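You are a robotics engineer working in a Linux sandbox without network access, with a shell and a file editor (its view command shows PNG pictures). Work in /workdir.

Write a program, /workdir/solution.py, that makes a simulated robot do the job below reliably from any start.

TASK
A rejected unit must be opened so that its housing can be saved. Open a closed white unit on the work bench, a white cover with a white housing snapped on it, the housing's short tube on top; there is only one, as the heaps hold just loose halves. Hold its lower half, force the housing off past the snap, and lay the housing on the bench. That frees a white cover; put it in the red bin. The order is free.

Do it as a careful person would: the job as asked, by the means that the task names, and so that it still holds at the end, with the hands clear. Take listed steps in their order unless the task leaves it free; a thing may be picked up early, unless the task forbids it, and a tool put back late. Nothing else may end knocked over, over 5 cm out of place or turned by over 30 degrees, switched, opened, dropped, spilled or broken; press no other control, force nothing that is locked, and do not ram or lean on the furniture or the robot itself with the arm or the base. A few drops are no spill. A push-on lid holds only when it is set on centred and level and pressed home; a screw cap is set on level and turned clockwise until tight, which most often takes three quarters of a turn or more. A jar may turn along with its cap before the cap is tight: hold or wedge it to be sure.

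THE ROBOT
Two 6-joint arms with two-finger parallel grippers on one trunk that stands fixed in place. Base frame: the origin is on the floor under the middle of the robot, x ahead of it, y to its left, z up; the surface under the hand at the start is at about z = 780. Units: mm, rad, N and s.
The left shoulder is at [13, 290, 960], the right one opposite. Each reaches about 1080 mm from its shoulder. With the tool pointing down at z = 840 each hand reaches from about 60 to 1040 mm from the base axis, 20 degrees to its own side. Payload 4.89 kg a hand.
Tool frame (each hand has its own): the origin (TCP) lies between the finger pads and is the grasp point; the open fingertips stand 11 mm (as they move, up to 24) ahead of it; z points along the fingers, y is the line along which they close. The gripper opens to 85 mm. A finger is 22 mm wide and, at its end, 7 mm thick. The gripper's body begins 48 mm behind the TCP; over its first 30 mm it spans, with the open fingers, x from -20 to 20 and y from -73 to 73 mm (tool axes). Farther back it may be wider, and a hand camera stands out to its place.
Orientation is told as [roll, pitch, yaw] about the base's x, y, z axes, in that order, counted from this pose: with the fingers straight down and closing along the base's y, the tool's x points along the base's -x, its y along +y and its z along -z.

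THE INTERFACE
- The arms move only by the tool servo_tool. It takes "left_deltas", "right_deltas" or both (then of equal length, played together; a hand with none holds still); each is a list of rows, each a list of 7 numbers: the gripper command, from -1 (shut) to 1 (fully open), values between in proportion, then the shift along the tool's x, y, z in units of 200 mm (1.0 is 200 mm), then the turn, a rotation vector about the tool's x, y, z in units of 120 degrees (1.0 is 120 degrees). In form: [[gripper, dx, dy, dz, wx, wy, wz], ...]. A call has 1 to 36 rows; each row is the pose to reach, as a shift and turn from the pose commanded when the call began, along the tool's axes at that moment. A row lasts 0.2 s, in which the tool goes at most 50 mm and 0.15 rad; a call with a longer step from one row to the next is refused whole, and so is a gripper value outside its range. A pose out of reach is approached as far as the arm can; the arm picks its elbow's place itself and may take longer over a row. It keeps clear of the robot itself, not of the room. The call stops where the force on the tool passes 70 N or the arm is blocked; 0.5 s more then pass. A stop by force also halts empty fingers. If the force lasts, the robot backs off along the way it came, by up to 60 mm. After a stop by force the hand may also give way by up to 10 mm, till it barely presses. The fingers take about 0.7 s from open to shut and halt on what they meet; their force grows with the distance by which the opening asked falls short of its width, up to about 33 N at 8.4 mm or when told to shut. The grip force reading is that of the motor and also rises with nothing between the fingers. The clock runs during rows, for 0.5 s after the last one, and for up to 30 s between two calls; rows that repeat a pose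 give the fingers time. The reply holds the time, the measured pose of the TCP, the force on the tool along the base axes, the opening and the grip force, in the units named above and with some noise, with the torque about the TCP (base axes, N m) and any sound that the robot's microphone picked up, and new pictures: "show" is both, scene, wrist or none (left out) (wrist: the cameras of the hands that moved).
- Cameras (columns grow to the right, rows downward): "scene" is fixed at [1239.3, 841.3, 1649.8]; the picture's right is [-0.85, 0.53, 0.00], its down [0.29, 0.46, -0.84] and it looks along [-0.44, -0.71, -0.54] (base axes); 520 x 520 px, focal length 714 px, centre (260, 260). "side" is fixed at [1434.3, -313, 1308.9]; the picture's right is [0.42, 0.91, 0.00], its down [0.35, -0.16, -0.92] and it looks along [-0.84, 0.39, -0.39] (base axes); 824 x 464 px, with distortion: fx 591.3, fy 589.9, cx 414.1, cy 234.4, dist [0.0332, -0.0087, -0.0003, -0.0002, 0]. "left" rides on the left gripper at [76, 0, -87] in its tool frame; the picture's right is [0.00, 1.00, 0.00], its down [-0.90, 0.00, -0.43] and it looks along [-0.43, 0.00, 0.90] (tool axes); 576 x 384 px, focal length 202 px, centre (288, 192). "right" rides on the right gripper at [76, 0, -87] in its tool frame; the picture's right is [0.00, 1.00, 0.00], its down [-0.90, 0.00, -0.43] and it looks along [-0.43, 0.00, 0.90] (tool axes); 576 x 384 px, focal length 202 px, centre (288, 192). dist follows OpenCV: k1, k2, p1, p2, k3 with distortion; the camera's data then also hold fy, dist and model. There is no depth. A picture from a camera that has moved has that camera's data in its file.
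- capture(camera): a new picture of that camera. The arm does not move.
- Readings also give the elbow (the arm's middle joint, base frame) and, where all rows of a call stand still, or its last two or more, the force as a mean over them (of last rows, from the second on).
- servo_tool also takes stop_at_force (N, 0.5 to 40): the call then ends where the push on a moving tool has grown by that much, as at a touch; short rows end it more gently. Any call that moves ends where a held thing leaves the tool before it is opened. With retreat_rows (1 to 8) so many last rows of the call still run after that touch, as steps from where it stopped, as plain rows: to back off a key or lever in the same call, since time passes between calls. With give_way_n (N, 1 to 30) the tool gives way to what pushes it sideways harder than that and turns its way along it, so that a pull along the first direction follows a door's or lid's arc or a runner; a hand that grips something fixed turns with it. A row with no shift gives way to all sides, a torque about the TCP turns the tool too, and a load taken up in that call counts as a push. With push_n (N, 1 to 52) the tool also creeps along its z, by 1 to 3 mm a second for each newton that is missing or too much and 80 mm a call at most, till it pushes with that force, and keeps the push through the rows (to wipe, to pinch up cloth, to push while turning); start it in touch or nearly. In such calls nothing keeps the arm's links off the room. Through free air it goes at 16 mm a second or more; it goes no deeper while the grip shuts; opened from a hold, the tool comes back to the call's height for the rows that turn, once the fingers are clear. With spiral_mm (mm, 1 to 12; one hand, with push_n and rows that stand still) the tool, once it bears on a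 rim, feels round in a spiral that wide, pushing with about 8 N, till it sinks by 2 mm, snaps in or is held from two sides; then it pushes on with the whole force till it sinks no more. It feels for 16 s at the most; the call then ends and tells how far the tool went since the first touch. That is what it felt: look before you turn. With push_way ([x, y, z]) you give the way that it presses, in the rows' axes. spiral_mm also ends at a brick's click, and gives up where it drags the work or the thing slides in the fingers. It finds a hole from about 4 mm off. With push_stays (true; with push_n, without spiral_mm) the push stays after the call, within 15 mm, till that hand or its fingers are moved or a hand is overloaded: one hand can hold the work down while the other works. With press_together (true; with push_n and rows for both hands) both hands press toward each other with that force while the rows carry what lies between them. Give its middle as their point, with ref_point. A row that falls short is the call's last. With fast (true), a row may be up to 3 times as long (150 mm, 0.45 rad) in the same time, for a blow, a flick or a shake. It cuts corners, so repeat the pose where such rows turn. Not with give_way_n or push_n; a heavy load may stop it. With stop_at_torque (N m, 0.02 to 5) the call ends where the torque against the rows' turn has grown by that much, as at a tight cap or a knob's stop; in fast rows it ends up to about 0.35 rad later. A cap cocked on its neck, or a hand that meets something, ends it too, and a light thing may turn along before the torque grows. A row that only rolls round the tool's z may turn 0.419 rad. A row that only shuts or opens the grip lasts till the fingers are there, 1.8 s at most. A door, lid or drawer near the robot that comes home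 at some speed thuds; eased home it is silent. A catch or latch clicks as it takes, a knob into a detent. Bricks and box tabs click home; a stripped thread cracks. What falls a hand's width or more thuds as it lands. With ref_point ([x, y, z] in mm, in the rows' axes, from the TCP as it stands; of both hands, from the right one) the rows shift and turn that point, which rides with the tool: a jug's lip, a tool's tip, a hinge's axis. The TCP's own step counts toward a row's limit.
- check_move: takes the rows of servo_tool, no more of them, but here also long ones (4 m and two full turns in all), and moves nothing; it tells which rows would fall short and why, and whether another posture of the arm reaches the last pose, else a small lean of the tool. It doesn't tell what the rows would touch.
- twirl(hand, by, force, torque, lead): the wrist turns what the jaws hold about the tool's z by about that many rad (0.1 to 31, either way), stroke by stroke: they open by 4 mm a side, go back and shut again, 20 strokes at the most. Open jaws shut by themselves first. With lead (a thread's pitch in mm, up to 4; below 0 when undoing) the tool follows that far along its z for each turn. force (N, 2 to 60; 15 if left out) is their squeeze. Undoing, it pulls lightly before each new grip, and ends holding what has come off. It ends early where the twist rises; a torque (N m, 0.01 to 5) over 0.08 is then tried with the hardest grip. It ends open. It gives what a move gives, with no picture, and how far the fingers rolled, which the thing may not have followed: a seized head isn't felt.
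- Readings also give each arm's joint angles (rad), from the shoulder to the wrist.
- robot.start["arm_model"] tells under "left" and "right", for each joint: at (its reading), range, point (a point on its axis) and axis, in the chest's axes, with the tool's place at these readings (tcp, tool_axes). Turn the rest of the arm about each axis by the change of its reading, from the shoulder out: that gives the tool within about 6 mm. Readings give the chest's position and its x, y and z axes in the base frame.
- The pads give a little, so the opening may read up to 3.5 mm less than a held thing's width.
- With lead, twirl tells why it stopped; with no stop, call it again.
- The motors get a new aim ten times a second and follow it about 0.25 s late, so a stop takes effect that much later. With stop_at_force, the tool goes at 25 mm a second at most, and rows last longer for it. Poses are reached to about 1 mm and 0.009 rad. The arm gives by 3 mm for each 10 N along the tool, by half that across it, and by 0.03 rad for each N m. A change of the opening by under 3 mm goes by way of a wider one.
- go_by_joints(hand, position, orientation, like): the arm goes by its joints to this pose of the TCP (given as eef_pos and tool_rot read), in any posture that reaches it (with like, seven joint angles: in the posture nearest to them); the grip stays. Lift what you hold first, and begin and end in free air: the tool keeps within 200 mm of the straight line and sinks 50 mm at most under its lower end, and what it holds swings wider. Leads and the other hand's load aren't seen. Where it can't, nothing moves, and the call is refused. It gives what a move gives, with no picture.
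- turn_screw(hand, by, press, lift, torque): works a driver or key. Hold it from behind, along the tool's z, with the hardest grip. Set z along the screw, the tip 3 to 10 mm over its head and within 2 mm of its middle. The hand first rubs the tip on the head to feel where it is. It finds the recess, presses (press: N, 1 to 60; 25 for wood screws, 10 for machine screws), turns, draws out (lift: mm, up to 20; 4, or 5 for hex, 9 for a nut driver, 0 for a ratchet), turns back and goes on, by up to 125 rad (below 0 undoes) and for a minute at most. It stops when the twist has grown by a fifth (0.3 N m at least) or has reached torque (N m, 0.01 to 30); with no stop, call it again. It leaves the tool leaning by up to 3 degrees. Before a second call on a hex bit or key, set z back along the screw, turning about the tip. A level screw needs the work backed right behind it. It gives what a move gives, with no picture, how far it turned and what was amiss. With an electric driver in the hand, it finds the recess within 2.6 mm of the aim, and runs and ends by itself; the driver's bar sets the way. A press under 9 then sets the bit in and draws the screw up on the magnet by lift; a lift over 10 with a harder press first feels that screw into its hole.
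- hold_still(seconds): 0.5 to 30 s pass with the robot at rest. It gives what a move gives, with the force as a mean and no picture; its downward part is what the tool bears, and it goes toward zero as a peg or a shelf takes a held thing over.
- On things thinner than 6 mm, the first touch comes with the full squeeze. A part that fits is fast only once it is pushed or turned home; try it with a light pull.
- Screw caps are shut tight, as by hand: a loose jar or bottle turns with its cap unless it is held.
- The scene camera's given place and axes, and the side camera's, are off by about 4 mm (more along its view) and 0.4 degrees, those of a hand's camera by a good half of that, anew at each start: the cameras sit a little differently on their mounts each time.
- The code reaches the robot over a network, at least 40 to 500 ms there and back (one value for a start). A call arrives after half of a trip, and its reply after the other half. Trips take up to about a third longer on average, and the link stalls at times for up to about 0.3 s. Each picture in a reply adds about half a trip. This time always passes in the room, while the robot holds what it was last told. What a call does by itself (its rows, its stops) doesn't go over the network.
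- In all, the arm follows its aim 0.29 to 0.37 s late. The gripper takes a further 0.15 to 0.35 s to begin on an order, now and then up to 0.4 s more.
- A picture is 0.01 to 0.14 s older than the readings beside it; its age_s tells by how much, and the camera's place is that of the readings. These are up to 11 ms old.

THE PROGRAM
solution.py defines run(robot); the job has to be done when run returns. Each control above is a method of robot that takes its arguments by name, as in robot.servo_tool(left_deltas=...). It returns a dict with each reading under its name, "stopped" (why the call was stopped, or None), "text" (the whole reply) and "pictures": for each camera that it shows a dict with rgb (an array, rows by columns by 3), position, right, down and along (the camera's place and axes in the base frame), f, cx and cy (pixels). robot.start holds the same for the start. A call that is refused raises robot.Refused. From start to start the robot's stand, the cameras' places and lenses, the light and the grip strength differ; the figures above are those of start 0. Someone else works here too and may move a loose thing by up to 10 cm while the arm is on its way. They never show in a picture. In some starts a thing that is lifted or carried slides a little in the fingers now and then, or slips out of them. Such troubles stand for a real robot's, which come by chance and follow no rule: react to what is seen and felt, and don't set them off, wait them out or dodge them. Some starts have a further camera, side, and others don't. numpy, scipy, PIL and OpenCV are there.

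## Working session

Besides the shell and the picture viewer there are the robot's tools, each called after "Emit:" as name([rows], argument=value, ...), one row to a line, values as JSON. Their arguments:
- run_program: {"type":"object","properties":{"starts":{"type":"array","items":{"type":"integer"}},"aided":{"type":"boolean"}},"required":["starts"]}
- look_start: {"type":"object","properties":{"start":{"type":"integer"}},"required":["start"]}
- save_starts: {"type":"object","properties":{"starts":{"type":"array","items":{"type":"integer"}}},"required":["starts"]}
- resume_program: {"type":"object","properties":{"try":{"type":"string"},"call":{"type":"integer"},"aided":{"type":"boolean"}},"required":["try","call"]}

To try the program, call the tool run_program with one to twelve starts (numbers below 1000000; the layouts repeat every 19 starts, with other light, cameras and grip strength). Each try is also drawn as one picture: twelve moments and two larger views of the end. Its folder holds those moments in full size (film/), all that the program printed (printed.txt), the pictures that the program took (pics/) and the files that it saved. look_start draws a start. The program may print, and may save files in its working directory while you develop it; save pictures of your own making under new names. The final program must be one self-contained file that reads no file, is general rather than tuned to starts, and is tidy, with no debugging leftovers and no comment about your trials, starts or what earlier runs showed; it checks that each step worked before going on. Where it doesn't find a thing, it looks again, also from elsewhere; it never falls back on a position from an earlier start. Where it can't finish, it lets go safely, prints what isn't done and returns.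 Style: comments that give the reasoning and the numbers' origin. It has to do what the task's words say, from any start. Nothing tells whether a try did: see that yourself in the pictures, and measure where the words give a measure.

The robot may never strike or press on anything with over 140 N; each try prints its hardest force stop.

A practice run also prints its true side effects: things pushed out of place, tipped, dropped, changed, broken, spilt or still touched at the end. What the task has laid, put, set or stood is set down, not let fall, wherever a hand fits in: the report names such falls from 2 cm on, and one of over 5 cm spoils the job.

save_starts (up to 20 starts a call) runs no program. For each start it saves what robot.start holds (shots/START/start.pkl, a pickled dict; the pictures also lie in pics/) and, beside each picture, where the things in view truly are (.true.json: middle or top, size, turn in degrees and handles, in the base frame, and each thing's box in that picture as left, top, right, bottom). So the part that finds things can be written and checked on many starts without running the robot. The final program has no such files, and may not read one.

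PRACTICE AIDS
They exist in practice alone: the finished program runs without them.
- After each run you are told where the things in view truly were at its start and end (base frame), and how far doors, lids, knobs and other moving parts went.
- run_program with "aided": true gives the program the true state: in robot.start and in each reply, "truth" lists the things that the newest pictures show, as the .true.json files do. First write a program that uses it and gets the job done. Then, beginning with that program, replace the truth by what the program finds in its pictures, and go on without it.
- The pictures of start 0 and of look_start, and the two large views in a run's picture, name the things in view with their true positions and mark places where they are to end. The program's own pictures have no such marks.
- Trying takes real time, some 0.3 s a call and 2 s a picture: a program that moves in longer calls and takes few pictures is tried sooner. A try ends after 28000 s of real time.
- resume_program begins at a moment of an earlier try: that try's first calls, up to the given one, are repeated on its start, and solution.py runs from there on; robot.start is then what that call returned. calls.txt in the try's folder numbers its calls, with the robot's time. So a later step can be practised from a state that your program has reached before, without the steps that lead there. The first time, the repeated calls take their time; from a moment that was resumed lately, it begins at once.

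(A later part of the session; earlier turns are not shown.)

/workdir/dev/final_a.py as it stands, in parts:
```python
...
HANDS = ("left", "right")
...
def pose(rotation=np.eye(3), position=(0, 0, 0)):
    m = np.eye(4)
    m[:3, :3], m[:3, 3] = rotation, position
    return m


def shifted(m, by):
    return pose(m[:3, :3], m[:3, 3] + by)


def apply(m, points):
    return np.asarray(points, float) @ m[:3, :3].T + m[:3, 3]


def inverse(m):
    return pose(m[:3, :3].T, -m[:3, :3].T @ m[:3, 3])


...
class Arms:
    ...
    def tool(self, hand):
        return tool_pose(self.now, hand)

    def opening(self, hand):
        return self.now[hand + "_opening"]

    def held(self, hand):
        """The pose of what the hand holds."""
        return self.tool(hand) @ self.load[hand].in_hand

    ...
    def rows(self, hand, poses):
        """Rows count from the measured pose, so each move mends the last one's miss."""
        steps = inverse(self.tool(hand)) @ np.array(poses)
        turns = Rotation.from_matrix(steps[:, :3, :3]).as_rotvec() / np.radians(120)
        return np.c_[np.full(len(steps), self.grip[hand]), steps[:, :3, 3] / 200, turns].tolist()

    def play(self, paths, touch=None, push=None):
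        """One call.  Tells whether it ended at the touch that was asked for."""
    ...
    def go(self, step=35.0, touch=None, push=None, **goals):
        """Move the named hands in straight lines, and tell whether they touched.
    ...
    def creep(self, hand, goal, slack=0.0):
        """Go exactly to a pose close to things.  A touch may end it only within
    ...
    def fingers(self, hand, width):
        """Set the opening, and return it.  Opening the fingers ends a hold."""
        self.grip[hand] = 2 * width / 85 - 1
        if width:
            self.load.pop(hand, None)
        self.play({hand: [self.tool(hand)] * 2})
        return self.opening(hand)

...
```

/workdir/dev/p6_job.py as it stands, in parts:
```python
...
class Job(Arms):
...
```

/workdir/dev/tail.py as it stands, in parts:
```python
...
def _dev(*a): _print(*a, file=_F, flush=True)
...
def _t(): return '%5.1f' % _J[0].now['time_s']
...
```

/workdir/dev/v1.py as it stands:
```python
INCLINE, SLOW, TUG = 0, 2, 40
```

```bash
cd /workdir && cat dev/p5_arms.py dev/mk.sh dev/tail.py dev/sum.sh
```

```text
# ---------------------------------------------------------------- moving

def heading_and_lean(rotation):
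    """Split tool axes into a turn about the vertical and a lean after it (rad)."""
    lean = unit(np.cross(-Z, rotation[:, 2])) * np.radians(angle(-Z, rotation[:, 2]))
    flat = Rotation.from_rotvec(-lean).as_matrix() @ rotation @ DOWN.T
    return np.r_[np.arctan2(flat[1, 0], flat[0, 0]), lean]


class Load:
    """A part in the fingers: its pose in the tool frame, and how wide it holds them."""

    def __init__(self, shape, in_hand, opening):
        self.shape, self.in_hand, self.opening = shape, in_hand, opening


class Arms:
    """Moves to poses in the base frame, with an eye on what the hands hold."""

    def __init__(self, robot):
        self.robot = robot
        self.now = robot.start
        self.grip = dict.fromkeys(HANDS, 1.0)
        self.load = {}      # by hand
        self.lost = {}      # by shape: where it left the fingers
        self.heard_pop = False

    def tool(self, hand):
        return tool_pose(self.now, hand)

    def opening(self, hand):
        return self.now[hand + "_opening"]

    def held(self, hand):
        """The pose of what the hand holds."""
        return self.tool(hand) @ self.load[hand].in_hand

    def look(self, hand):
        return View({**self.now, "pictures": self.robot.capture(camera=hand)["pictures"]}, hand, self.load)

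    def rows(self, hand, poses):
        """Rows count from the measured pose, so each move mends the last one's miss."""
        steps = inverse(self.tool(hand)) @ np.array(poses)
        turns = Rotation.from_matrix(steps[:, :3, :3]).as_rotvec() / np.radians(120)
        return np.c_[np.full(len(steps), self.grip[hand]), steps[:, :3, 3] / 200, turns].tolist()

    def play(self, paths, touch=None, push=None):
        """One call.  Tells whether it ended at the touch that was asked for."""
        call = {hand + "_deltas": self.rows(hand, poses) for hand, poses in paths.items()}
        if touch:
            call["stop_at_force"] = touch
        if push:
            hand, = paths
            call.update(push_n=push, push_way=(-Z @ self.tool(hand)[:3, :3]).tolist())
        self.now = self.robot.servo_tool(**call)
        self.heard_pop |= "pop" in self.now.get("heard", "")
        stopped = self.now["stopped"] or ""
        for hand, load in list(self.load.items()):
            left_it = "left the tool" in stopped and hand + " hand" in stopped
            if left_it or self.opening(hand) < 0.6 * load.opening:
                self.lost[load.shape] = apply(self.held(hand), load.shape.middle)
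                del self.load[hand]
                raise Slip(f"the {load.shape.name} slipped out of the {hand} hand")
        if "left the tool" in stopped:      # told late of a slip that the opening has shown
            raise Slip(stopped)
        if stopped and not (touch and "as much as was asked" in stopped):
            raise Setback(stopped)
        return bool(stopped)

    def way(self, hand, goal):
        """The start and the change of position, heading and lean toward a goal.
        The last joint turns only 175 degrees each way, so the tool goes round
        the way that keeps it within half a turn of its middle."""
        start, end = (np.r_[m[:3, 3], heading_and_lean(m[:3, :3])] for m in (self.tool(hand), goal))
        side = 1 if hand == "left" else -1
        swing = np.diff([np.arctan2(p[1] - side * SHOULDER, p[0]) for p in (start, end)])[0]
        wrist = side * self.now[hand + "_joint angles"][-1] - swing    # it undoes the arm's swing
        change = end - start
        change[3] = (wrist + change[3] + np.pi) % (2 * np.pi) - np.pi - wrist
        return start, change

    @staticmethod
    def along(start, change, fractions):
        return [pose(Rotation.from_rotvec(p[4:]).as_matrix() @ turn(Z, np.degrees(p[3])) @ DOWN, p[:3])
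                for p in start + np.outer(fractions, change)]

    def go(self, step=35.0, touch=None, push=None, **goals):
        """Move the named hands in straight lines, and tell whether they touched.
        Rows stay well within their 50 mm and 0.15 rad; the last is repeated, as
        the arm follows late."""
        ways = {hand: self.way(hand, goal) for hand, goal in goals.items()}
        count = max(max(np.linalg.norm(c[:3]) / step, np.linalg.norm(c[3:]) / 0.12) for _, c in ways.values())
        fractions = np.r_[np.linspace(0, 1, int(count) + 2)[1:], 1.0]
        for part in np.array_split(fractions, 1 + len(fractions) // 24):
            if self.play({hand: self.along(*way, part) for hand, way in ways.items()}, touch, push):
                return True
        for hand, goal in goals.items():
            distance, spin = gap(self.tool(hand), goal)
            if distance > 12 or spin > 4:
                raise Setback(f"the {hand} hand fell short of its aim")
        return False

    def creep(self, hand, goal, slack=0.0):
        """Go exactly to a pose close to things.  A touch may end it only within
        the given slack of the goal."""
        for _ in range(3):
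            touched = self.go(step=8.0, touch=5.0, **{hand: goal})
            distance = gap(self.tool(hand), goal)[0]
            if touched and distance > slack:
                raise Setback(f"something is in the {hand} hand's way")
            if touched:
                self.draw_back(hand, 3)
            if touched or distance < 0.6:
                break

    def reaches(self, hand, goal, *then):
        poses = self.along(*self.way(hand, goal), [0.25, 0.5, 0.75, 1]) + list(then)
        return "would fall short" not in self.robot.check_move(**{hand + "_deltas": self.rows(hand, poses)})["text"]

    def fingers(self, hand, width):
        """Set the opening, and return it.  Opening the fingers ends a hold."""
        self.grip[hand] = 2 * width / 85 - 1
        if width:
            self.load.pop(hand, None)
        self.play({hand: [self.tool(hand)] * 2})
        return self.opening(hand)

    def draw_back(self, hand, distance):
        tool = self.tool(hand)
        self.go(step=15.0, **{hand: shifted(tool, -distance * tool[:3, 2])})

    def rise(self, hand, height):
        """Go straight up.  An arm at full stretch has to draw in as well."""
        by = height - self.tool(hand)[2, 3]
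        if by > 5:
            goal = shifted(self.tool(hand), by * Z)
            self.go(step=25.0, **{hand: goal if self.reaches(hand, goal) else shifted(goal, -0.4 * by * X)})
#!/bin/bash
cd /workdir
{ cat dev/p1_geo.py dev/p2_shape.py dev/p3_see.py dev/p4_room.py dev/p5_arms.py dev/p6_job.py; for f in "$@"; do cat dev/$f.py; done; } > solution.py
python -c "import solution" && wc -l solution.py


# ======== development logging only
import pickle as _pk, time as _tm
np.set_printoptions(precision=1, suppress=True, linewidth=200)
_LOG = []; _J = []
_print = print; _F = open('dev.txt', 'w')
def _dev(*a): _print(*a, file=_F, flush=True)
def print(*a): _print(*a); _dev(_t(), '>>', *a)
def _t(): return '%5.1f' % _J[0].now['time_s']
def _wrap(obj, name, fmt):
    f = getattr(obj, name) if not isinstance(obj, dict) else obj[name]
    def g(*a, **k):
        r = f(*a, **k)
        try: s = fmt(r, *a, **k)
        except Exception as e: s = 'fmt ' + repr(e)
        if s: _dev(_t(), name, s)
        return r
    if isinstance(obj, dict): obj[name] = g
    else: setattr(obj, name, g)
_init = Job.__init__
def _i(self, robot): _init(self, robot); _J.append(self)
Job.__init__ = _i
def _look(self, hand):
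    c = self.robot.capture(camera=hand)
    r = {**{k: v for k, v in self.now.items() if k not in ('pictures', 'text', 'arm_model')}, 'pictures': c['pictures'], 'truth': c.get('truth')}
    v = View(r, hand, self.load); v.k = len(_LOG); _LOG.append({'reply': r, 'cam': hand, 'load': {h: (l.shape.name, l.in_hand) for h, l in self.load.items()}, 'fits': []}); return v
Arms.look = _look
def _s(r, shape, views, *a, **k):
    for v in views: _LOG[v.k]['fits'].append((shape.name, r[0], r[1]))
    return f"{shape.name} v{[v.k for v in views]} {r[1]:.2f} {r[0][:3,3]} n{100*r[0][:3,2]} u{100*r[0][:3,0]}"
_wrap(globals(), 'search', lambda r, *a, **k: _s(r, *a, **k) if r[1] > 0.33 else (_s(r, *a, **k), '')[1])
_wrap(globals(), "find_bin", lambda r, views, *a: f"v{[v.k for v in views]} " + ('None' if r is None else f"{r[:2,3]} {np.degrees(np.arctan2(r[1,0], r[0,0])):.1f}"))
_wrap(globals(), 'white_in_bin', lambda r, *a: str(r))
def _ch(r, s, hand, cams):
    m = s.load[hand].in_hand @ (TUBE_GRIP if hand == 'right' else RIM_GRIP)
    return f"{hand} {r} off {m[:3,3]} rot {np.degrees(Rotation.from_matrix(m[:3,:3]).as_rotvec())}"
_wrap(Job, 'check_hold', _ch)
_wrap(Arms, 'fingers', lambda r, s, h, w: f"{h} {r}" if not w else '')
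_pc = Job.pinch_cover
def _pc2(self, at):
    r = _pc(self, at); _dev(_t(), 'miss %.1f' % ((inverse(at) @ r)[2, 3]), 'tcp', (inverse(r) @ self.tool('left'))[:3, 3]); return r
Job.pinch_cover = _pc2
_wrap(Job, 'lower_onto', lambda r, s, h, l: f"{h} {r} {s.lowest(h) - l:.1f}")
_wrap(Job, 'plan_bin', lambda r, s: f"{r[1][:3,3]} {r[2][:3,3]} z{100*r[1][:3,2]} x{100*r[1][:3,0]}")
_wrap(Job, 'flats_grasp', lambda r, s, at: 'None' if r is None else f"{r[:3,3]} z{100*r[:3,2]}")
_pl = Arms.play
def _pl2(self, paths, touch=None, push=None):
    try: r = _pl(self, paths, touch, push)
    except Slip: _dev(_t(), 'lost', {k.name: v for k, v in self.lost.items()}, self.now['stopped']); raise
    if r and (_VERB or any('drag_clear' == f.name for f in __import__('traceback').extract_stack())): _dev(_t(), 'touch', [self.tool(h)[:3, 3] for h in paths], [self.now[h + '_ft_force'] for h in paths])
    if push: _dev(_t(), 'pushed', self.tool('left')[:3, 3], self.now['left_ft_force'])
    if self.now['time_s'] > 1500: raise SystemExit
    return r
Arms.play = _pl2; _VERB = False
_wrap(Job, 'drag_clear', lambda r, s, at: f"{at[:3,3]} -> {s.lost[COVER]}")
_wrap(Job, 'hover', lambda r, s, sh, h, at: f'{sh.name} {apply(r, sh.middle)} n{100*r[:3,2]} u{100*r[:3,0]}')
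_wrap(Job, 'pull', lambda r, s, at: f"pop {s.heard_pop}")
_run = run
def run(robot):
    try: _run(robot)
    finally:
        _dev('time', _t()); _pk.dump(_LOG, open('log.pkl', 'wb'))
_wrap(globals(), 'fit_leaning', lambda r, v, b: f"{r[1]:.2f} {apply(inverse(b) @ r[0], COVER.middle)} n{100*r[0][:3,2]} top {apply(inverse(b) @ r[0], COVER.points)[:,2].max():.0f}")
_pl4 = Arms.play
def _pl5(self, paths, touch=None, push=None):
    try: return _pl4(self, paths, touch, push)
    finally:
        if any('pull' == f.name for f in __import__('traceback').extract_stack()):
            n = self.now
            _dev(_t(), ' step', 'R', np.array(n.get('right_mean force', n['right_ft_force'])), 'L', np.array(n.get('left_mean force', n['left_ft_force'])), 'T', 100 * np.array(n['left_wrist_torque']), 'open', n['left_opening'], n['right_opening'], 'grip', n['left_grip_force'], 'd', self.tool('right')[:3, 3] - self.tool('left')[:3, 3], n.get('heard'))
        elif 'would' in str(self.now.get('text')) or 'short' in str(self.now.get('text')): _dev(_t(), 'TEXT', self.now['text'][:300].replace('\n', ' '))
Arms.play = _pl5
#!/bin/bash
for d in $(ls -d runs/$1_* | sort -t t -k3 -n); do echo "== $d $(tail -1 $d/dev.txt)"; grep '>>' $d/dev.txt | sed 's/.*>> //; s/Setback: //; s/there was no room.*/drag/; s/the cover slipped.*/slip/; s/Done: .*/DONE/' | uniq -c | awk '{n=$1; $1=""; printf "%s%s;", $0, (n>1? " x"n : "")}'; echo; done
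```

```bash
cd /workdir && sed -n 222,252p dev/p6_job.py; cat dev/p1_geo.py dev/p2_shape.py
```

```text
            self.go(**{hand: grasp @ pose(position=-45 * Z)})
            self.creep(hand, grasp, slack=4)
            if abs(self.fingers(hand, 0) - width) > 2:
                raise Setback(f"the fingers missed the {shape.name}")
        except Setback:
            self.fingers(hand, wide_open)
            self.draw_back(hand, 70)
            if shape is COVER and self.map.read(self.map.room(), apply(at, shape.middle)[:2]) < 75:
                self.drag_clear(self.hover(shape, hand, at))
            raise
        self.load[hand] = Load(shape, inverse(self.tool(hand)) @ at, self.opening(hand))
        self.lost.pop(shape, None)
        self.go(step=15.0, **{hand: shifted(self.tool(hand), 30 * Z)})

    def drag_clear(self, at):
        """Slide a cover that lies too close to something into the open.  The shut
        fingers lean that way, so that their leading edge hooks into its hole."""
        hole = apply(at, [0, 0, SEAM if at[2, 2] > 0 else SOLE])
        way = self.map.way_out(apply(at, COVER.middle)[:2], 110)
        hooks = []
        for veer, camera in grid([0, -25, 25, -50, 50], [1, -1]):
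            ahead = turn(Z, veer) @ unit(way)
            rotation = axes(-Z - 0.45 * ahead, camera * ahead)
            hook = pose(rotation, hole + 2 * ahead - rotation @ [camera * PAD, 0, fingertips(0)])
            room = room_by_bin(apply(inverse(self.bin) @ hook, hand_points(0)))
            if self.reaches("left", shifted(hook, 100 * Z), hook):
                hooks.append((min(room, 15) - 0.05 * abs(veer) - camera, hook))
        if not hooks:
            raise Setback("the cover is out of reach")
        hook = max(hooks, key=lambda h: h[0])[1]
        self.fingers("left", 0)
"""Open the rejected unit: save its housing, put its cover in the red bin.

The right hand lifts the unit by the housing's tube and tips it by 45 degrees,
low over a clear part of the bench.  The left hand pinches the cover's rim from
the side and the right hand draws the housing off.  The housing is laid on the
bench and the cover is set down on the floor of the bin.

The parts are located by fitting their edges in the hand cameras' pictures.
Units are mm, N and degrees; a pose is a 4 x 4 matrix in the base frame.
"""
import collections
import copy
import itertools

import cv2
import numpy as np
from scipy import ndimage, optimize
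from scipy.spatial.transform import Rotation

X, Y, Z = np.eye(3)
BENCH = 780.0                       # height of the bench top, as given
SHOULDER = 290.0                    # y of the left shoulder, as given
REACH = 1040.0                      # of a hand that points down, as given
DOWN = np.diag([-1.0, 1.0, -1.0])   # tool axes at roll = pitch = yaw = 0
HANDS = ("left", "right")


class Setback(Exception):
    """A step didn't work.  The job goes on from the state that it left."""


class Slip(Setback):
    """A part has fallen out of the fingers."""


# ---------------------------------------------------------------- geometry

def unit(v):
    v = np.asarray(v, float)
    return v / np.maximum(np.linalg.norm(v, axis=-1, keepdims=True), 1e-9)


def turn(axis, degrees):
    return Rotation.from_rotvec(unit(axis) * np.radians(degrees)).as_matrix()


def angle(a, b):
    """Degrees between two directions."""
    return np.degrees(np.arccos(np.clip(unit(a) @ unit(b), -1, 1)))


def axes(z, x):
    """Axes with the given z, and with x as near the given one as can be."""
    z = unit(z)
    y = unit(np.cross(z, x))
    return np.column_stack([np.cross(y, z), y, z])


def pose(rotation=np.eye(3), position=(0, 0, 0)):
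    m = np.eye(4)
    m[:3, :3], m[:3, 3] = rotation, position
    return m


def shifted(m, by):
    return pose(m[:3, :3], m[:3, 3] + by)


def apply(m, points):
    return np.asarray(points, float) @ m[:3, :3].T + m[:3, 3]


def inverse(m):
    return pose(m[:3, :3].T, -m[:3, :3].T @ m[:3, 3])


def heading(m):
    """Degrees by which its x is turned about the vertical."""
    return np.degrees(np.arctan2(m[1, 0], m[0, 0]))


def gap(a, b):
    """Distance and angle between two poses."""
    spin = Rotation.from_matrix(a[:3, :3].T @ b[:3, :3]).magnitude()
    return np.linalg.norm(a[:3, 3] - b[:3, 3]), np.degrees(spin)


def grid(*ranges):
    return np.array(list(itertools.product(*ranges)), float)


# ---------------------------------------------------------------- the parts
# Part frame: the origin is the middle of the tube's mouth, z points out of the
# tube, y toward the body's round end, x across its two flat sides.  The sizes
# were triangulated from close pictures of the parts.

WIDTH = 64.0        # across the flat sides, alike for housing and cover
TUBE = 25.4         # the opening of fingers that hold the tube
DECK = -25.5        # the housing's top face
SEAM = -34.4        # where housing and cover meet
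SOLE = -40.6        # the cover's underside: its rim is only 6 mm high
SIDE_END = -10.8    # y at which a screw boss ends the free part of one flat side
BOSSES = [(-35.7, -34.4), (-35.7, -13.7), (-24.3, 25.7), (35.4, -44.6),
          (35.4, -39.0), (27.9, 21.9)]
CUP = (19.4, 28.8)  # a shallow cup on the housing, beside the tube
CUP_BOSSES = [(10.2, 40.6), (26.4, 41.2), (33.4, 24.2)]
PINS = [(-20.8, -32.4, -53.2), (20.4, -32.4, -53.2), (-20.5, 2.8, -53.2),
        (11.5, 19.3, -46.8)]    # under the cover: x, y, and z of the tip


def circle(centre, radius):
    a = np.linspace(0, 2 * np.pi, max(8, int(2.5 * radius)), endpoint=False)
    return np.asarray(centre) + radius * np.column_stack([np.cos(a), np.sin(a)])


def body_outline(inset=0.0):
    """A half circle, two flat sides and a wavy end, which may be set in."""
    a = np.linspace(0, np.pi, 41)
    r = WIDTH / 2
    x = np.linspace(-r, r, 27)
    y = np.interp(x, [-32, -28, -22, -15, -8, 0, 15, 21, 26, 32],
                  [-35.5, -39.5, -42.3, -44.2, -45.2, -45.6, -45.2, -46, -47.6, -49.7]) + inset
    return np.vstack([r * np.column_stack([np.cos(a), np.sin(a)]),
                      np.linspace([-r, 0], [-r, y[0]], 15)[1:-1],
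                      np.column_stack([x, y]),
                      np.linspace([r, y[-1]], [r, 0], 21)[1:-1]])


def peg(centre, radius, low, high, top_radius=None):
    foot = circle(centre, radius)
    return foot, centre + (foot - centre) * (top_radius or radius) / radius, low, high


class Shape:
    """A part as a union of upright blocks (lower outline, upper outline, low,
    high) less some hollows, with points along the edges that a camera may see."""

    CELL = 0.5
    CORNER = np.array([-45.0, -56.0, -58.0])
    CELLS = np.array([180, 210, 124])

    def __init__(self, name, blocks, hollows, rests):
        self.name = name
        self.rests = unit(rests)    # the ways it can lie: 'up' in the part frame
        self.solid = np.zeros(self.CELLS[::-1], np.uint8)
        edges = []
        for sign, group in ((1, blocks), (-1, hollows)):
            for lower, upper, low, high in group:
                self._fill(lower, upper, low, high, sign > 0)
                edges += self._edges(lower, upper, low, high, sign)
        self.points, self.along, self.outward, self.before, self.after = (
            np.concatenate(e) for e in zip(*edges))
        self.box = np.array([self.points.min(0) - 6, self.points.max(0) + 6])
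        self.middle = self.box.mean(0)

    def _fill(self, lower, upper, low, high, value):
        for k in range(self.CELLS[2]):
            t = (self.CORNER[2] + k * self.CELL - low) / (high - low)
            if 0 <= t <= 1:
                cells = (lower + t * (upper - lower) - self.CORNER[:2]) / self.CELL
                cv2.fillPoly(self.solid[k], [np.round(cells).astype(np.int32)], int(value))

    @staticmethod
    def _edges(lower, upper, low, high, sign):
        """Rims always show as edges.  An upright line shows only where the wall
        turns away from the eye, so the normals before and after it are kept."""
        n = len(lower)
        foot, head = np.c_[lower, np.full(n, low)], np.c_[upper, np.full(n, high)]
        never = np.zeros((n, 3))
        edges = []
        for rim, up in ((foot, -Z), (head, Z)):
            along = unit(np.roll(rim, -1, 0) - np.roll(rim, 1, 0))
            edges.append((rim, along, sign * np.cross(along, Z) + up, never, never))
        if sign > 0:
            after = np.cross(unit(np.roll(foot, -1, 0) - foot), Z)
            before = np.roll(after, 1, 0)
            for z in np.arange(low + 1.5, high - 1, 2.5):
                line = foot + (head - foot) * (z - low) / (high - low)
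                edges.append((line, unit(head - foot), unit(before + after), before, after))
        return edges

    def seen_from(self, eye):
        """Indices of the edge points in sight from a place in the part frame."""
        rays = unit(eye - self.points)
        keep = np.flatnonzero((rays * self.before).sum(1) * (rays * self.after).sum(1) <= 0)
        first = self.points[keep] + 0.9 * self.outward[keep]
        reach = np.r_[0:12:1.0, 12:90:2.0]
        cells = (first[:, None] + rays[keep, None] * reach[:, None] - self.CORNER) / self.CELL
        i, j, k = np.clip(np.round(cells).astype(int), 0, self.CELLS - 1).transpose(2, 0, 1)
        return keep[~self.solid[k, j, i].any(1)]

    def resting(self, up, yaw, xy):
        """Its pose lying on the bench, with its middle over xy."""
        rotation = turn(Z, yaw) @ axes(up, X).T
        x, y, _ = rotation @ self.middle
        return pose(rotation, [xy[0] - x, xy[1] - y, BENCH - (self.points @ up).min()])


def make_shapes():
    def bosses(low, high):
        return [peg(b, 2.7, low, high) for b in BOSSES]

    def slot(x):
        side = np.linspace(-26.4, -20.4, 4)
        ring = np.vstack([np.c_[np.full(4, x + 0.9), side], np.c_[np.full(4, x - 0.9), side[::-1]]])
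        return ring, ring, DECK - 1, DECK

    top = [(body_outline(), body_outline(0.5), SEAM, DECK),
           peg((0, 0), 13.0, DECK, 0, 12.3), peg(CUP, 13.0, -28.0, -19.8)]
    top += [peg(b, 2.5, -26.5, -19.8) for b in CUP_BOSSES]
    top_hollows = [peg((0, 0), 10.5, DECK, 0), peg(CUP, 11.4, -24.0, -19.8), slot(-29.4), slot(29.2)]
    bottom = [(body_outline(11.0), body_outline(), SOLE, SEAM)]     # chamfered at the wavy end
    bottom += [peg((x, y), 1.2, z, SOLE, 2.0) for x, y, z in PINS]
    hole = [peg((0, 0), 9.6, SOLE, SEAM)]
    on_pins = (-0.137, -0.165, 0.977)   # on two long pins and the short one
    return (Shape("unit", top + bottom + bosses(-37.2, -30.8), top_hollows + hole, [on_pins]),
            Shape("housing", top + bosses(SEAM, -30.8), top_hollows, [Z]),
            Shape("cover", bottom + bosses(-37.2, SEAM), hole, [on_pins, -Z]))


UNIT, HOUSING, COVER = make_shapes()
```

```bash
cd /workdir && cat runs/040_start46/dev.txt | cut -c1-220 | head -80; cat dev/exp5.py dev/v1.py
```

```text
  1.2 search unit v[0, 1] 0.55 [ 549.4 -141.8  818.4] n[11.6 14.5 98.3] u[ 99.3  -1.7 -11.5]
  1.2 search unit v[0, 1] 0.34 [769.  368.5 825.6] n[ 13.9 -35.9  92.3] u[ 55.3 -74.5 -37.3]
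 14.3 search unit v[2] 0.67 [ 550.  -143.8  833.6] n[13.9 16.2 97.7] u[ 99.   -0.5 -14. ]
 14.3 search unit v[2] 0.67 [ 550.1 -144.   833.6] n[14.1 15.7 97.7] u[ 99.   -0.5 -14.2]
 17.7 search unit v[3] 0.66 [ 549.8 -143.7  833.9] n[13.5 15.9 97.8] u[ 99.1  -0.7 -13.5]
 17.7 search unit v[3] 0.66 [ 549.8 -143.7  834. ] n[13.5 15.8 97.8] u[ 99.1  -0.7 -13.5]
 17.7 hover unit [ 545.6 -149.9  805.1] n[13.5 15.8 97.8] u[ 99.1  -0.7 -13.5]
 27.6 fingers right 25.9
 38.9 search unit v[4, 5] 0.40 [529.7  -8.5 870.5] n[ -0.7 -67.7  73.6] u[99.9  1.8  2.6]
 38.9 check_hold right True off [-2.7 -1.4 -1.4] rot [ 0.7  2.7 -1.7]
 55.7 fingers left 64.1
 55.7 miss 0.9 tcp [ -0.8   9.2 -47.3]
 57.0  step R [ 3.1  4.1 -3.2] L [-2.9 -4.2  2.8] T [  4.   8. -15.] open 64.1 25.9 grip 20.8 d [  0.1 -40.4  27.1] None
 58.3  step R [ 2.6  8.  -6.9] L [-2.5 -8.1  6.6] T [-10.   8.  -6.] open 64.1 25.9 grip 20.7 d [  0.2 -41.1  27.3] None
 59.7  step R [  2.6  10.2 -10.2] L [ -2.6 -10.   10.2] T [-15.   4.   5.] open 64.1 25.9 grip 20.9 d [  0.3 -41.9  27.6] None
 61.0  step R [  0.4   8.2 -10.6] L [-0.2 -8.3 10.2] T [-18.   2.   5.] open 64.1 25.9 grip 20.9 d [  0.6 -44.7  29.8] None
 62.3  step R [-0.2 -2.1 -2.7] L [-0.2  1.4  3.4] T [-11.  -8.   2.] open 64.1 25.9 grip 20.6 d [  0.2 -44.1  29.5] None
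 64.0 >> Setback: the snap didn't give
 71.7 search unit v[6, 7] 0.49 [511.3 -11.  865.6] n[ -0.1 -73.5  67.9] u[100.    1.2   1.4]
 71.7 check_hold right True off [-0.8 -1.6  1.8] rot [ 0.7  0.5 -2.7]
 89.0 fingers left 63.9
 89.0 miss 0.1 tcp [ -1.9   9.1 -46.5]
 90.3  step R [ 3.6  5.1 -3.8] L [-3.3 -5.3  3.1] T [  1.  -2. -12.] open 63.9 25.9 grip 20.7 d [  0.3 -43.6  27. ] None
 91.7  step R [ 1.7  8.8 -6.3] L [-2.  -8.8  6. ] T [-14.   7.  -6.] open 63.9 25.9 grip 20.6 d [  0.5 -43.7  27. ] None
 92.9 lost {'cover': array([512.6,  15.1, 829.7])} stopped in row 3 (left hand): the held thing left the tool; the commanded pose is now the measured one
 92.9  step R [-2.3 -1.4 -2.1] L [ 0.1 -0.9  1.4] T [0. 0. 3.] open 0.0 25.9 grip 3.6 d [  0.8 -78.2  57.3] None
 94.8 >> Setback: the cover slipped out of the left hand
102.7 search unit v[8, 9] 0.48 [492.1  -8.  859.7] n[ -2.1 -78.7  61.7] u[99.9  0.5  4. ]
102.7 check_hold right True off [ 2.4 -1.8 11.5] rot [ 1.8 -6.2 -4.7]
105.8 search unit v[10, 11] 0.47 [491.6 -11.6 867.7] n[  0.6 -71.   70.4] u[100.    0.7  -0.1]
105.8 check_hold right True off [ 2.5 -2.2 11.7] rot [ 1.7 -6.3 -4.7]
124.2 fingers left 64.1
124.2 miss -0.6 tcp [ -0.5   9.1 -46.8]
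125.5  step R [ 2.2  5.5 -3.5] L [-2.  -5.8  3.3] T [-1.  3. -1.] open 64.1 25.9 grip 20.2 d [  0.8 -47.5  39.6] None
126.8  step R [ 1.5  8.1 -8.3] L [-1.9 -8.2  7.8] T [-12.  -1.  -5.] open 64.1 25.9 grip 21.2 d [  0.7 -48.4  39.5] None
127.9 lost {'unit': array([494.4, -17.3, 870.2])} stopped in row 3 (right hand): the held thing left the tool; the commanded pose is now the measured one
127.9  step R [-2.  -2.4 -0.1] L [ 0.8  1.3 -0.2] T [-1.  0. -3.] open 64.1 0.1 grip 20.3 d [  1.2 -69.1  61.4] None
127.9 >> Setback: the unit slipped out of the right hand
132.1 lost {'unit': array([490.5,  89.5, 857.1])} stopped in row 6 (left hand): the held thing left the tool; the commanded pose is now the measured one
132.1 >> Setback: the unit slipped out of the left hand
165.7 >> Setback: the unit is not to be seen
192.9 >> Setback: the unit is not to be seen
224.6 >> Setback: the unit is not to be seen
257.4 >> Setback: the unit is not to be seen
286.3 >> Setback: the unit is not to be seen
316.4 >> Setback: the unit is not to be seen
347.0 >> Setback: the unit is not to be seen
376.7 >> Setback: the unit is not to be seen
382.9 >> Not done: opening the unit, laying the housing on the bench, putting the cover in the red bin
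time 382.9


def _pull(self, n):
    at = self.held("left")
    R = at[:3, :3].T
    def log(tag):
        s = self.now
        rel = inverse(self.tool("left") @ inverse(RIM_GRIP)) @ self.tool("right") @ inverse(TUBE_GRIP)
        _dev(_t(), tag, 'F', -R @ s.get('right_mean force', s['right_ft_force']), 'rel', rel[:3, 3], s['left_opening'], s['right_opening'], s['left_grip_force'], s['right_grip_force'], s.get('heard'))
    def truth(tag):
        c = self.robot.capture(camera='left')
        for t in c['truth']:
            m = np.array(t.get('centre', [0, 0, 0]))
            if np.linalg.norm(m - self.tool('left')[:3, 3]) < 100:
                h = 'left' if 'cover' in t['name'] else 'right'
                _dev(_t(), tag, ' F ', t['name'], apply(inverse(self.tool(h)), m))
    log('start'); truth('before')
    way = unit(R.T @ [0, INCLINE, 1])
    try:
        for k in range(SLOW):
            if self.heard_pop: break
            self.play({"right": [shifted(self.tool("right"), (4 if k < 2 else 1) * way)] * 3}); log('pull')
        if TUG and not self.heard_pop:
            self.play({"right": [shifted(self.tool("right"), TUG * way)] * 3})
    finally:
        log('tug')
        truth('after')
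        self.fingers = lambda *a: 0
        raise SystemExit
Job.pull = _pull
INCLINE, SLOW, TUG = 0, 2, 40
```

```bash
cd /workdir && cat > dev/exp6.py <<'EOF'


def _pull(self, n):
    at = self.held("left")
    R = at[:3, :3].T
    def log(tag):
        s = self.now
        _dev(_t(), tag, 'F', -R @ s.get('right_mean force', s['right_ft_force']), s['left_opening'], s['right_opening'], s['left_grip_force'], s.get('heard'), s['stopped'])
    def truth():
        c = self.robot.capture(camera='left'); out = {}
        for t in c['truth']:
            m = np.array(t.get('centre', [0, 0, 0]))
            h = 'left' if 'cover' in t['name'] else 'right'
            if np.linalg.norm(m - self.tool(h)[:3, 3]) < 70 and 'bin' not in t['name']:
                out[h + t['name']] = apply(inverse(self.tool(h)), m)
        return out
    log('start'); a = truth()
    try:
        for k in range(SLOW):
            if self.heard_pop: break
            aside = 0.3 * np.cross(n, np.cross(self.now["right_mean force"], n))
            self.play({"right": [shifted(self.tool("right"), 4 * n + aside)] * 3}); log('pull')
        if not self.heard_pop:
            call = {"right_deltas": self.rows("right", [shifted(self.tool("right"), TUG * n)] * 3)}
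            if LEFT: call["left_deltas"] = self.rows("left", [shifted(self.tool("left"), -LEFT * n)] * 3)
            if FAST: call["fast"] = True
            self.now = self.robot.servo_tool(**call)
    finally:
        log('tug')
        b = truth()
        _dev('SLID', {k: b[k] - a[k] for k in a if k in b})
        self.fingers = lambda *a: 0
        raise SystemExit
Job.pull = _pull
EOF
echo 'SLOW, TUG, LEFT, FAST = 0, 100, 0, True' > dev/v1.py && dev/mk.sh tail exp6 v1; rm -f dev.txt
```

```text
1397 solution.py
```

Emit:
run_program(starts=[46,110,108,113], aided=true)

```text
start 46: the program ran to its end; ended at 54 s after 33 calls; force stops 0; side effects: belt cover is still touched; belt housing is still touched; picture: runs/041_start46/film.png
truly, at the start (base frame, mm): plastic cover middle [541.0, -157.0, 789.0], turned -89.0 degrees; reject bin middle [850.0, 115.0, 842.0], turned -90.0 degrees; spray bottle trigger middle [720.0, -353.0, 1005.0], turned to -0.0 degrees (shut 0.0, open 20.0); plastic housing middle [545.0, -147.0, 814.0], turned -89.0 degrees; spray bottle middle [720.0, -390.0, 915.0], turned -90.0 degrees; ink pad middle [729.0, -250.0, 784.0], turned -90.0 degrees
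truly, at the end (base frame, mm): plastic cover middle [530.0, 11.0, 832.0], turned -88.0 degrees; reject bin middle [850.0, 115.0, 842.0], turned -90.0 degrees; plastic housing middle [526.0, -68.0, 931.0], turned -89.0 degrees; empty tape core middle [680.0, 0.0, 785.0], turned -90.0 degrees; lot card middle [735.0, -105.0, 781.0], turned -87.0 degrees; rubber stamp middle [800.0, -10.0, 819.0], turned -90.0 degrees; ink pad middle [729.0, -250.0, 784.0], turned -90.0 degrees; spray bottle trigger middle [720.0, -353.0, 1005.0], turned to -0.0 degrees (shut 0.0, open 20.0); ink pad lid middle [803.0, -250.0, 783.0], turned to -0.0 degrees (shut 180.0, open 0.0); spray bottle middle [720.0, -390.0, 915.0], turned -90.0 degrees; black pawl middle [829.0, 257.0, 782.0], turned -14.0 degrees; black pawl middle [840.0, 245.0, 788.0], turned -120.0 degrees; black pawl middle [851.0, 235.0, 786.0], turned -125.0 degrees; black pawl middle [844.0, 259.0, 786.0], turned -135.0 degrees; black pawl middle [863.0, 231.0, 785.0], turned -113.0 degrees; black pawl middle [835.0, 271.0, 784.0], turned -79.0 degrees
truly, parts that move: spray bottle trigger turns from 0 (shut) to 20 (open) degrees: -0 at the start, -0 to -0 on the way, -0 at the end; ink pad lid turns from 180 (shut) to 0 (open) degrees: -0 at the start, -0 to -0 on the way, -0 at the end

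start 110: the program ran to its end; ended at 69 s after 35 calls; force stops 0; side effects: belt housing is still touched; picture: runs/041_start110/film.png
truly, at the start (base frame, mm): plastic cover middle [541.0, -157.0, 789.0], turned -89.0 degrees; reject bin middle [850.0, 115.0, 842.0], turned -90.0 degrees; spray bottle trigger middle [720.0, -353.0, 1005.0], turned to -0.0 degrees (shut 0.0, open 20.0); plastic housing middle [545.0, -147.0, 814.0], turned -89.0 degrees; spray bottle middle [720.0, -390.0, 915.0], turned -90.0 degrees; plastic cover middle [755.0, 367.0, 805.0], turned -71.0 degrees; plastic cover middle [800.0, 366.0, 809.0], turned -25.0 degrees; plastic cover middle [831.0, 435.0, 854.0], turned 115.0 degrees; plastic cover middle [774.0, 431.0, 802.0], turned -127.0 degrees; ink pad middle [729.0, -250.0, 784.0], turned -90.0 degrees
truly, at the end (base frame, mm): plastic cover middle [528.0, -39.0, 892.0], turned -89.0 degrees; reject bin middle [850.0, 115.0, 842.0], turned -90.0 degrees; plastic housing middle [527.0, -55.0, 915.0], turned -89.0 degrees; empty tape core middle [680.0, 0.0, 785.0], turned -90.0 degrees; lot card middle [735.0, -105.0, 781.0], turned -87.0 degrees; rubber stamp middle [800.0, -10.0, 819.0], turned -90.0 degrees; ink pad middle [729.0, -250.0, 784.0], turned -90.0 degrees; spray bottle trigger middle [720.0, -353.0, 1005.0], turned to -0.0 degrees (shut 0.0, open 20.0); ink pad lid middle [803.0, -250.0, 783.0], turned to -0.0 degrees (shut 180.0, open 0.0); spray bottle middle [720.0, -390.0, 915.0], turned -90.0 degrees; plastic cover middle [755.0, 367.0, 805.0], turned -71.0 degrees; open plastic bag middle [897.0, 255.0, 794.0]; plastic cover middle [800.0, 366.0, 809.0], turned -25.0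 degrees
truly, parts that move: spray bottle trigger turns from 0 (shut) to 20 (open) degrees: -0 at the start, -0 to -0 on the way, -0 at the end; ink pad lid turns from 180 (shut) to 0 (open) degrees: -0 at the start, -0 to -0 on the way, -0 at the end

start 108: the program ran to its end; ended at 57 s after 33 calls; force stops 0; side effects: belt cover is still touched; belt housing is still touched; picture: runs/041_start108/film.png
truly, at the start (base frame, mm): plastic cover middle [541.0, -157.0, 789.0], turned -89.0 degrees; reject bin middle [850.0, 115.0, 842.0], turned -90.0 degrees; spray bottle trigger middle [720.0, -353.0, 1005.0], turned to -0.0 degrees (shut 0.0, open 20.0); plastic housing middle [545.0, -147.0, 814.0], turned -89.0 degrees; spray bottle middle [720.0, -390.0, 915.0], turned -90.0 degrees
truly, at the end (base frame, mm): plastic cover middle [530.0, 11.0, 830.0], turned -89.0 degrees; reject bin middle [850.0, 115.0, 842.0], turned -90.0 degrees; plastic housing middle [529.0, -72.0, 927.0], turned -89.0 degrees; empty tape core middle [680.0, 0.0, 785.0], turned -90.0 degrees; lot card middle [735.0, -105.0, 781.0], turned -87.0 degrees; rubber stamp middle [800.0, -10.0, 819.0], turned -90.0 degrees; ink pad middle [729.0, -250.0, 784.0], turned -90.0 degrees; spray bottle trigger middle [720.0, -353.0, 1005.0], turned to -0.0 degrees (shut 0.0, open 20.0); ink pad lid middle [803.0, -250.0, 783.0], turned to -0.0 degrees (shut 180.0, open 0.0); spray bottle middle [720.0, -390.0, 915.0], turned -90.0 degrees; black pawl middle [836.0, 283.0, 786.0], turned -158.0 degrees; plastic cover middle [755.0, 367.0, 805.0], turned -71.0 degrees; black pawl middle [851.0, 280.0, 786.0], turned 66.0 degrees; black pawl middle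 [866.0, 278.0, 785.0], turned 25.0 degrees; black pawl middle [876.0, 271.0, 789.0], turned 134.0 degrees; black pawl middle [885.0, 269.0, 784.0], turned -138.0 degrees
truly, parts that move: spray bottle trigger turns from 0 (shut) to 20 (open) degrees: -0 at the start, -0 to -0 on the way, -0 at the end; ink pad lid turns from 180 (shut) to 0 (open) degrees: -0 at the start, -0 to -0 on the way, -0 at the end

start 113: the program ran to its end; ended at 56 s after 34 calls; force stops 0; side effects: belt cover is still touched; belt housing is still touched; picture: runs/041_start113/film.png
truly, at the start (base frame, mm): plastic cover middle [541.0, -157.0, 789.0], turned -89.0 degrees; reject bin middle [850.0, 115.0, 842.0], turned -90.0 degrees; spray bottle trigger middle [720.0, -353.0, 1005.0], turned to -0.0 degrees (shut 0.0, open 20.0); plastic housing middle [545.0, -147.0, 814.0], turned -89.0 degrees; spray bottle middle [720.0, -390.0, 915.0], turned -90.0 degrees; plastic cover middle [755.0, 367.0, 805.0], turned -71.0 degrees; ink pad middle [729.0, -250.0, 784.0], turned -90.0 degrees; plastic cover middle [800.0, 366.0, 809.0], turned -25.0 degrees; plastic cover middle [831.0, 435.0, 854.0], turned 115.0 degrees; plastic cover middle [774.0, 431.0, 802.0], turned -127.0 degrees; black pawl middle [829.0, 257.0, 782.0], turned -14.0 degrees; lot card middle [735.0, -105.0, 781.0], turned -87.0 degrees; black pawl middle [836.0, 283.0, 786.0], turned -158.0 degrees; black pawl middle [835.0, 271.0, 784.0], turned -79.0 degrees; black pawl middle [844.0, 259.0, 786.0], turned -135.0 degrees; empty tape core middle [680.0, 0.0, 785.0], turned -90.0 degrees
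truly, at the end (base frame, mm): plastic cover middle [527.0, 14.0, 829.0], turned -90.0 degrees; reject bin middle [850.0, 115.0, 842.0], turned -90.0 degrees; plastic housing middle [525.0, -71.0, 922.0], turned -89.0 degrees; empty tape core middle [680.0, 0.0, 785.0], turned -90.0 degrees; lot card middle [735.0, -105.0, 781.0], turned -87.0 degrees; rubber stamp middle [800.0, -10.0, 819.0], turned -90.0 degrees; ink pad middle [729.0, -250.0, 784.0], turned -90.0 degrees; spray bottle trigger middle [720.0, -353.0, 1005.0], turned to -0.0 degrees (shut 0.0, open 20.0); ink pad lid middle [803.0, -250.0, 783.0], turned to -0.0 degrees (shut 180.0, open 0.0); spray bottle middle [720.0, -390.0, 915.0], turned -90.0 degrees; black pawl middle [829.0, 257.0, 782.0], turned -14.0 degrees; black pawl middle [844.0, 259.0, 786.0], turned -135.0 degrees; black pawl middle [835.0, 271.0, 784.0], turned -79.0 degrees; black pawl middle [836.0, 283.0, 786.0], turned -158.0 degrees; black pawl middle [848.0, 275.0, 782.0], turned -97.0 degrees; plastic cover middle [755.0, 367.0, 805.0], turned -71.0 degrees
truly, parts that move: spray bottle trigger turns from 0 (shut) to 20 (open) degrees: -0 at the start, -0 to -0 on the way, -0 at the end; ink pad lid turns from 180 (shut) to 0 (open) degrees: -0 at the start, -0 to -0 on the way, -0 at the end
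```

```bash
cd /workdir && for d in runs/041_*; do echo == $d; grep -E 'miss|start F|pull F|tug F|SLID|check_hold' $d/dev.txt | cut -c1-260; done
```

```text
== runs/041_start108
 36.6 check_hold right True off [-1.3 -1.3  1.9] rot [-0.8  1.2 -0.6]
 54.9 miss 2.0 tcp [ -0.7   9.3 -47.2]
 54.9 start F [-1.6  0.6 -0.1] 63.7 26.0 21.1 None None
 56.8 tug F [ 1.   0.6 -1. ] 63.7 26.0 20.5 pop None
SLID {'leftplastic cover': array([-0.2,  0.4, -0.1]), 'rightplastic housing': array([-0.4, -0.3,  0.2])}
== runs/041_start110
 42.8 check_hold right True off [-1.4  0.1 -0.1] rot [-0.1  1.1 -0.7]
 66.2 miss 0.8 tcp [  0.3   9.3 -45.9]
 66.2 start F [0.2 0.4 0.1] 64.0 25.6 21.0 None None
 68.2 tug F [ 4.8  3.5 -3.3] 0.0 25.6 2.1 None stopped in row 3 (left hand): the held thing left the tool; the commanded pose is now the measured one
SLID {'rightplastic housing': array([-0.2,  0.8,  7.5])}
== runs/041_start113
 35.5 check_hold right True off [-2.4  1.3  4.7] rot [0.6 0.4 0.1]
 54.6 miss 4.5 tcp [ -0.3   9.9 -47.2]
 54.6 start F [2.1 0.9 1. ] 63.9 25.8 21.0 None None
 56.1 tug F [ 1.4  1.  -1.1] 63.9 25.8 21.1 pop None
SLID {'leftplastic cover': array([ 0.7, -0.4,  0.5]), 'rightplastic housing': array([0.1, 0.7, 0.5])}
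== runs/041_start46
 36.1 check_hold right True off [-0.5 -1.9 -2.1] rot [0.  2.2 0. ]
 52.2 miss -1.1 tcp [ -0.6   9.1 -46.9]
 52.2 start F [-2.7  0.9 -0. ] 63.9 25.5 20.5 None None
 53.8 tug F [ 0.8  0.8 -1.1] 63.9 25.5 21.0 pop None
SLID {'leftplastic cover': array([-0.7, -1.1,  0.7]), 'rightplastic housing': array([-0. ,  0. ,  1.7])}
```

```bash
cd /workdir && for s in 110 108 113 31; do echo == $s; grep -E 'miss|step|check_hold right|>>' runs/040_start$s/dev.txt | cut -c1-150 | sed 's/L \[.*open/open/' | head -24; done; echo 'SLOW, TUG, LEFT, FAST = 0, 140, 30, True' > dev/v1.py && dev/mk.sh tail exp6 v1; rm -f dev.txt
```

```text
== 110
 42.9 check_hold right True off [-0.5  0.2 -0.3] rot [-0.   1.1  0.3]
 61.7 miss 0.1 tcp [ -0.1   9.4 -46.6]
 63.3  step R [ 0.7  3.  -2.5] open 64.1 25.5 grip 20.6 d [ -0.5 -40.4  28.1] None
 65.0  step R [ 2.4  7.6 -7.9] open 64.1 25.5 grip 21.2 d [ -0.4 -40.5  28.1] None
 66.6  step R [  0.7   9.9 -11. ] open 64.1 25.5 grip 20.8 d [ -0.3 -41.7  28.6] None
 68.3  step R [  0.6   8.7 -10.6] open 64.1 25.5 grip 21.1 d [ -0.5 -45.5  31.6] None
 70.1  step R [-1.8 -3.3  0.1] open 64.1 25.5 grip 21.0 d [ -0.3 -45.1  31.7] None
 72.0 >> Setback: the snap didn't give
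 81.2 check_hold right True off [-0.3  0.3  5. ] rot [ 0.8 -2.9 -0.3]
102.9 miss 1.5 tcp [  0.    8.6 -46.7]
104.5  step R [ 1.5  3.  -3.2] open 64.0 25.5 grip 20.6 d [ -0.6 -45.1  28.1] None
106.2  step R [ 2.1  8.4 -6.4] open 64.0 25.5 grip 20.4 d [ -0.5 -45.4  27.7] None
107.8  step R [-0.6 -0.7  0.2] open 64.0 25.5 grip 21.1 d [ -1.  -82.5  58.3] pop
111.7 check_hold right True off [2.5 1.1 4.9] rot [ 1.8 -5.7 -0.4]
184.4 >> Done: housing on the bench, cover in the red bin.
== 108
 36.0 check_hold right True off [-1.4 -0.9  1.9] rot [ 0.6  1.3 -1.6]
 54.5 miss 1.5 tcp [ -0.3   8.8 -46.8]
 55.9  step R [ 3.2  3.1 -3.5] open 64.0 26.0 grip 21.2 d [  0.1 -41.8  28.4] None
 57.2  step R [ 1.8  8.9 -7.2] open 64.0 26.0 grip 20.2 d [  0.1 -41.7  28.4] None
 58.6  step R [-0.1  0.8 -0.9] open 64.0 26.0 grip 20.9 d [  1.7 -50.2  37.5] pop
 61.9 check_hold right True off [-1.7 -2.   2.9] rot [-0.2  0.4 -1.8]
125.1 >> Done: housing on the bench, cover in the red bin.
== 113
 35.4 check_hold right True off [-2.9  1.8  5.9] rot [ 1.4 -0.4  0.4]
 55.2 miss 5.1 tcp [  0.2   9.1 -47.5]
 56.5  step R [-0.5  4.2 -3.2] open 64.0 25.8 grip 20.9 d [  0.1 -44.   27.5] None
 57.8  step R [-1.3  8.4 -6.5] open 64.0 25.8 grip 20.6 d [ -0.2 -43.9  27.6] None
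 59.1  step R [  1.8  12.3 -10.5] open 64.0 25.8 grip 20.6 d [ -0.3 -44.4  27.5] None
 60.4  step R [  1.3   9.9 -10.6] open 64.0 25.8 grip 20.8 d [ -0.2 -48.1  31.4] None
 61.9  step R [-1.9 -3.2 -0.1] open 64.0 25.8 grip 20.0 d [  0.2 -48.3  31.2] None
 63.7 >> Setback: the snap didn't give
 71.4 check_hold right True off [-2.3  1.9 10.6] rot [ 1.5 -1.1  0.6]
 90.9 miss 4.7 tcp [  0.9   9.2 -47.5]
 92.2  step R [ 1.2  3.6 -3.1] open 64.0 25.8 grip 19.9 d [  0.9 -47.9  30.5] None
 93.6  step R [ 1.2  7.7 -7. ] open 64.0 25.8 grip 20.2 d [  0.7 -47.9  30.6] None
 94.9  step R [-0.3 -0.6 -0. ] open 64.0 25.8 grip 21.1 d [ -1.1 -79.8  65.3] pop
 98.1 check_hold right True off [-3.   2.2 11.3] rot [-0.6 -1.7 -0.7]
157.5 >> Done: housing on the bench, cover in the red bin.
== 31
 33.9 check_hold right True off [-0.2 -0.3  1.1] rot [ 0.1  0.7 -0.3]
 50.7 miss 0.1 tcp [ -0.3   9.6 -46.9]
 52.0  step R [ 1.6  4.2 -4. ] open 64.2 25.6 grip 22.7 d [ -0.1 -41.7  28.7] None
 53.2  step R [ 0.6  8.7 -6.3] open 64.2 25.6 grip 22.7 d [ -0.1 -41.6  28.8] None
 54.4  step R [  1.6  11.2 -10.5] open 64.2 25.6 grip 22.9 d [ -0.3 -41.8  28.7] None
 55.7  step R [  0.7   9.5 -10.5] open 64.2 25.6 grip 22.1 d [  0.  -46.1  32.4] None
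 57.1  step R [ 0.  -1.8 -1.7] open 64.2 25.6 grip 22.0 d [ -0.1 -46.   32. ] None
 58.6 >> Setback: the snap didn't give
 65.8 check_hold right True off [0.3 0.2 6.4] rot [ 0.9 -1.4 -0.5]
 80.3 miss 1.0 tcp [ -0.1   9.6 -46.6]
 81.6  step R [ 2.4  4.5 -4.5] open 64.1 25.6 grip 23.3 d [ -0.6 -45.5  30.3] None
 82.8  step R [ 2.8  9.2 -7.6] open 64.1 25.6 grip 23.0 d [ -0.4 -45.9  30.8] None
 84.1  step R [-0.5 -0.6 -0.2] open 64.1 25.6 grip 22.6 d [  2.  -81.8  63.3] pop
 87.2 check_hold right True off [1.9 0.5 8.6] rot [ 1.9 -4.9 -0.9]
109.0 >> Setback: the cover slipped out of the left hand
139.0 >> Setback: the cover slipped out of the left hand
163.6 >> Setback: something is in the left hand's way
225.3 >> Done: housing on the bench, cover in the red bin.
1397 solution.py
```

```bash
cd /workdir && cat > dev/exp7.py <<'EOF'


def _pull(self, n):
    def truth():
        c = self.robot.capture(camera='left'); out = {}
        for t in c['truth']:
            m = np.array(t.get('centre', [0, 0, 0]))
            h = 'left' if 'cover' in t['name'] else 'right'
            if np.linalg.norm(m - self.tool(h)[:3, 3]) < 70 and 'bin' not in t['name']:
                out[h] = apply(inverse(self.tool(h)), m)
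                out[h + 'B'] = m
        return out
    def call(**k):
        self.now = self.robot.servo_tool(**k); return self.now
    def F(): return -n @ self.now.get('right_mean force', self.now['right_ft_force'])
    def relax():
        for _ in range(2):
            call(right_deltas=self.rows("right", [self.tool("right")] * 3))
    self.load = {}
    L0, R0 = self.tool('left'), self.tool('right')
    t0 = truth()
    try:
        for k, (H, SLOW, TUG, LEFT, FAST) in enumerate(TRIALS):
            if k or H is not None:
                self.fingers('left', 80)
                self.go(step=10.0, right=R0)
                for _ in range(2):
                    t = truth()
                    if 'leftB' not in t: break
                    want = np.array([H if H is not None else t0['left'][0], t0['left'][1], t0['left'][2]])
                    self.creep('left', pose(L0[:3, :3], t['leftB'] - L0[:3, :3] @ want))
                self.fingers('left', 0)
            L1, R1 = self.tool('left'), self.tool('right')
            a = truth(); pop = False; f = 0
            for j in range(SLOW):
                aside = 0.3 * np.cross(n, np.cross(self.now["right_mean force"], n))
                call(right_deltas=self.rows("right", [shifted(self.tool("right"), 4 * n + aside)] * 3)); f = max(f, F())
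                if 'pop' in self.now.get('heard', ''): pop = 'slow'; break
            if not pop and TUG:
                c = {"right_deltas": self.rows("right", [shifted(self.tool("right"), TUG * n)] * 3)}
                if LEFT: c["left_deltas"] = self.rows("left", [shifted(self.tool("left"), -LEFT * n)] * 3)
                if FAST: c["fast"] = True
                call(**c); pop = 'pop' in self.now.get('heard', '')
            b = truth()
            _dev('TRIAL', k, (H, SLOW, TUG, LEFT, FAST), 'pop', pop, 'f %.1f' % f, 'cov', a.get('left'), 'hz %.1f' % a['right'][2], 'slid', *[(b[h] - a[h]) if h in b and h in a else None for h in HANDS], 'open', self.opening('left'), self.opening('right'))
            if self.opening('right') < 20 or (pop and self.opening('left') < 50): break
            if pop:
                b = truth()
                self.go(step=10.0, left=L1); self.go(step=15.0, right=shifted(R1, 15 * n))
                t = truth()
                d = (a['rightB'] - a['leftB']) - (t['rightB'] - t['leftB'])
                self.go(step=3.0, right=shifted(self.tool('right'), d))
                heard = [self.now.get('heard')]
                for j in range(4):
                    aside = 0.3 * np.cross(n, np.cross(self.now["right_mean force"], n))
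                    call(right_deltas=self.rows("right", [shifted(self.tool("right"), -(3 + 2 * j) * n + aside)] * 3)); heard.append((self.now.get('heard'), round(F(), 1)))
                    if F() < -9: break
                relax()
                _dev('   resnap', heard)
            if b['right'][2] > t0['right'][2] + 11: break
    finally:
        self.fingers = lambda *a: 0
        import traceback; _dev(traceback.format_exc()[-300:])
        raise SystemExit
Job.pull = _pull
EOF
echo 'TRIALS = [(None, 0, 100, 0, True), (None, 0, 50, 0, False), (None, 2, 100, 0, True), (None, 0, 100, 30, True), (None, 2, 40, 0, False), (None, 0, 100, 0, True)]' > dev/v1.py; sed -i 's/0, 50, 0, False/0, 49, 0, False/' dev/v1.py; dev/mk.sh tail exp7 v1; rm -f dev.txt
```

```text
1428 solution.py
```

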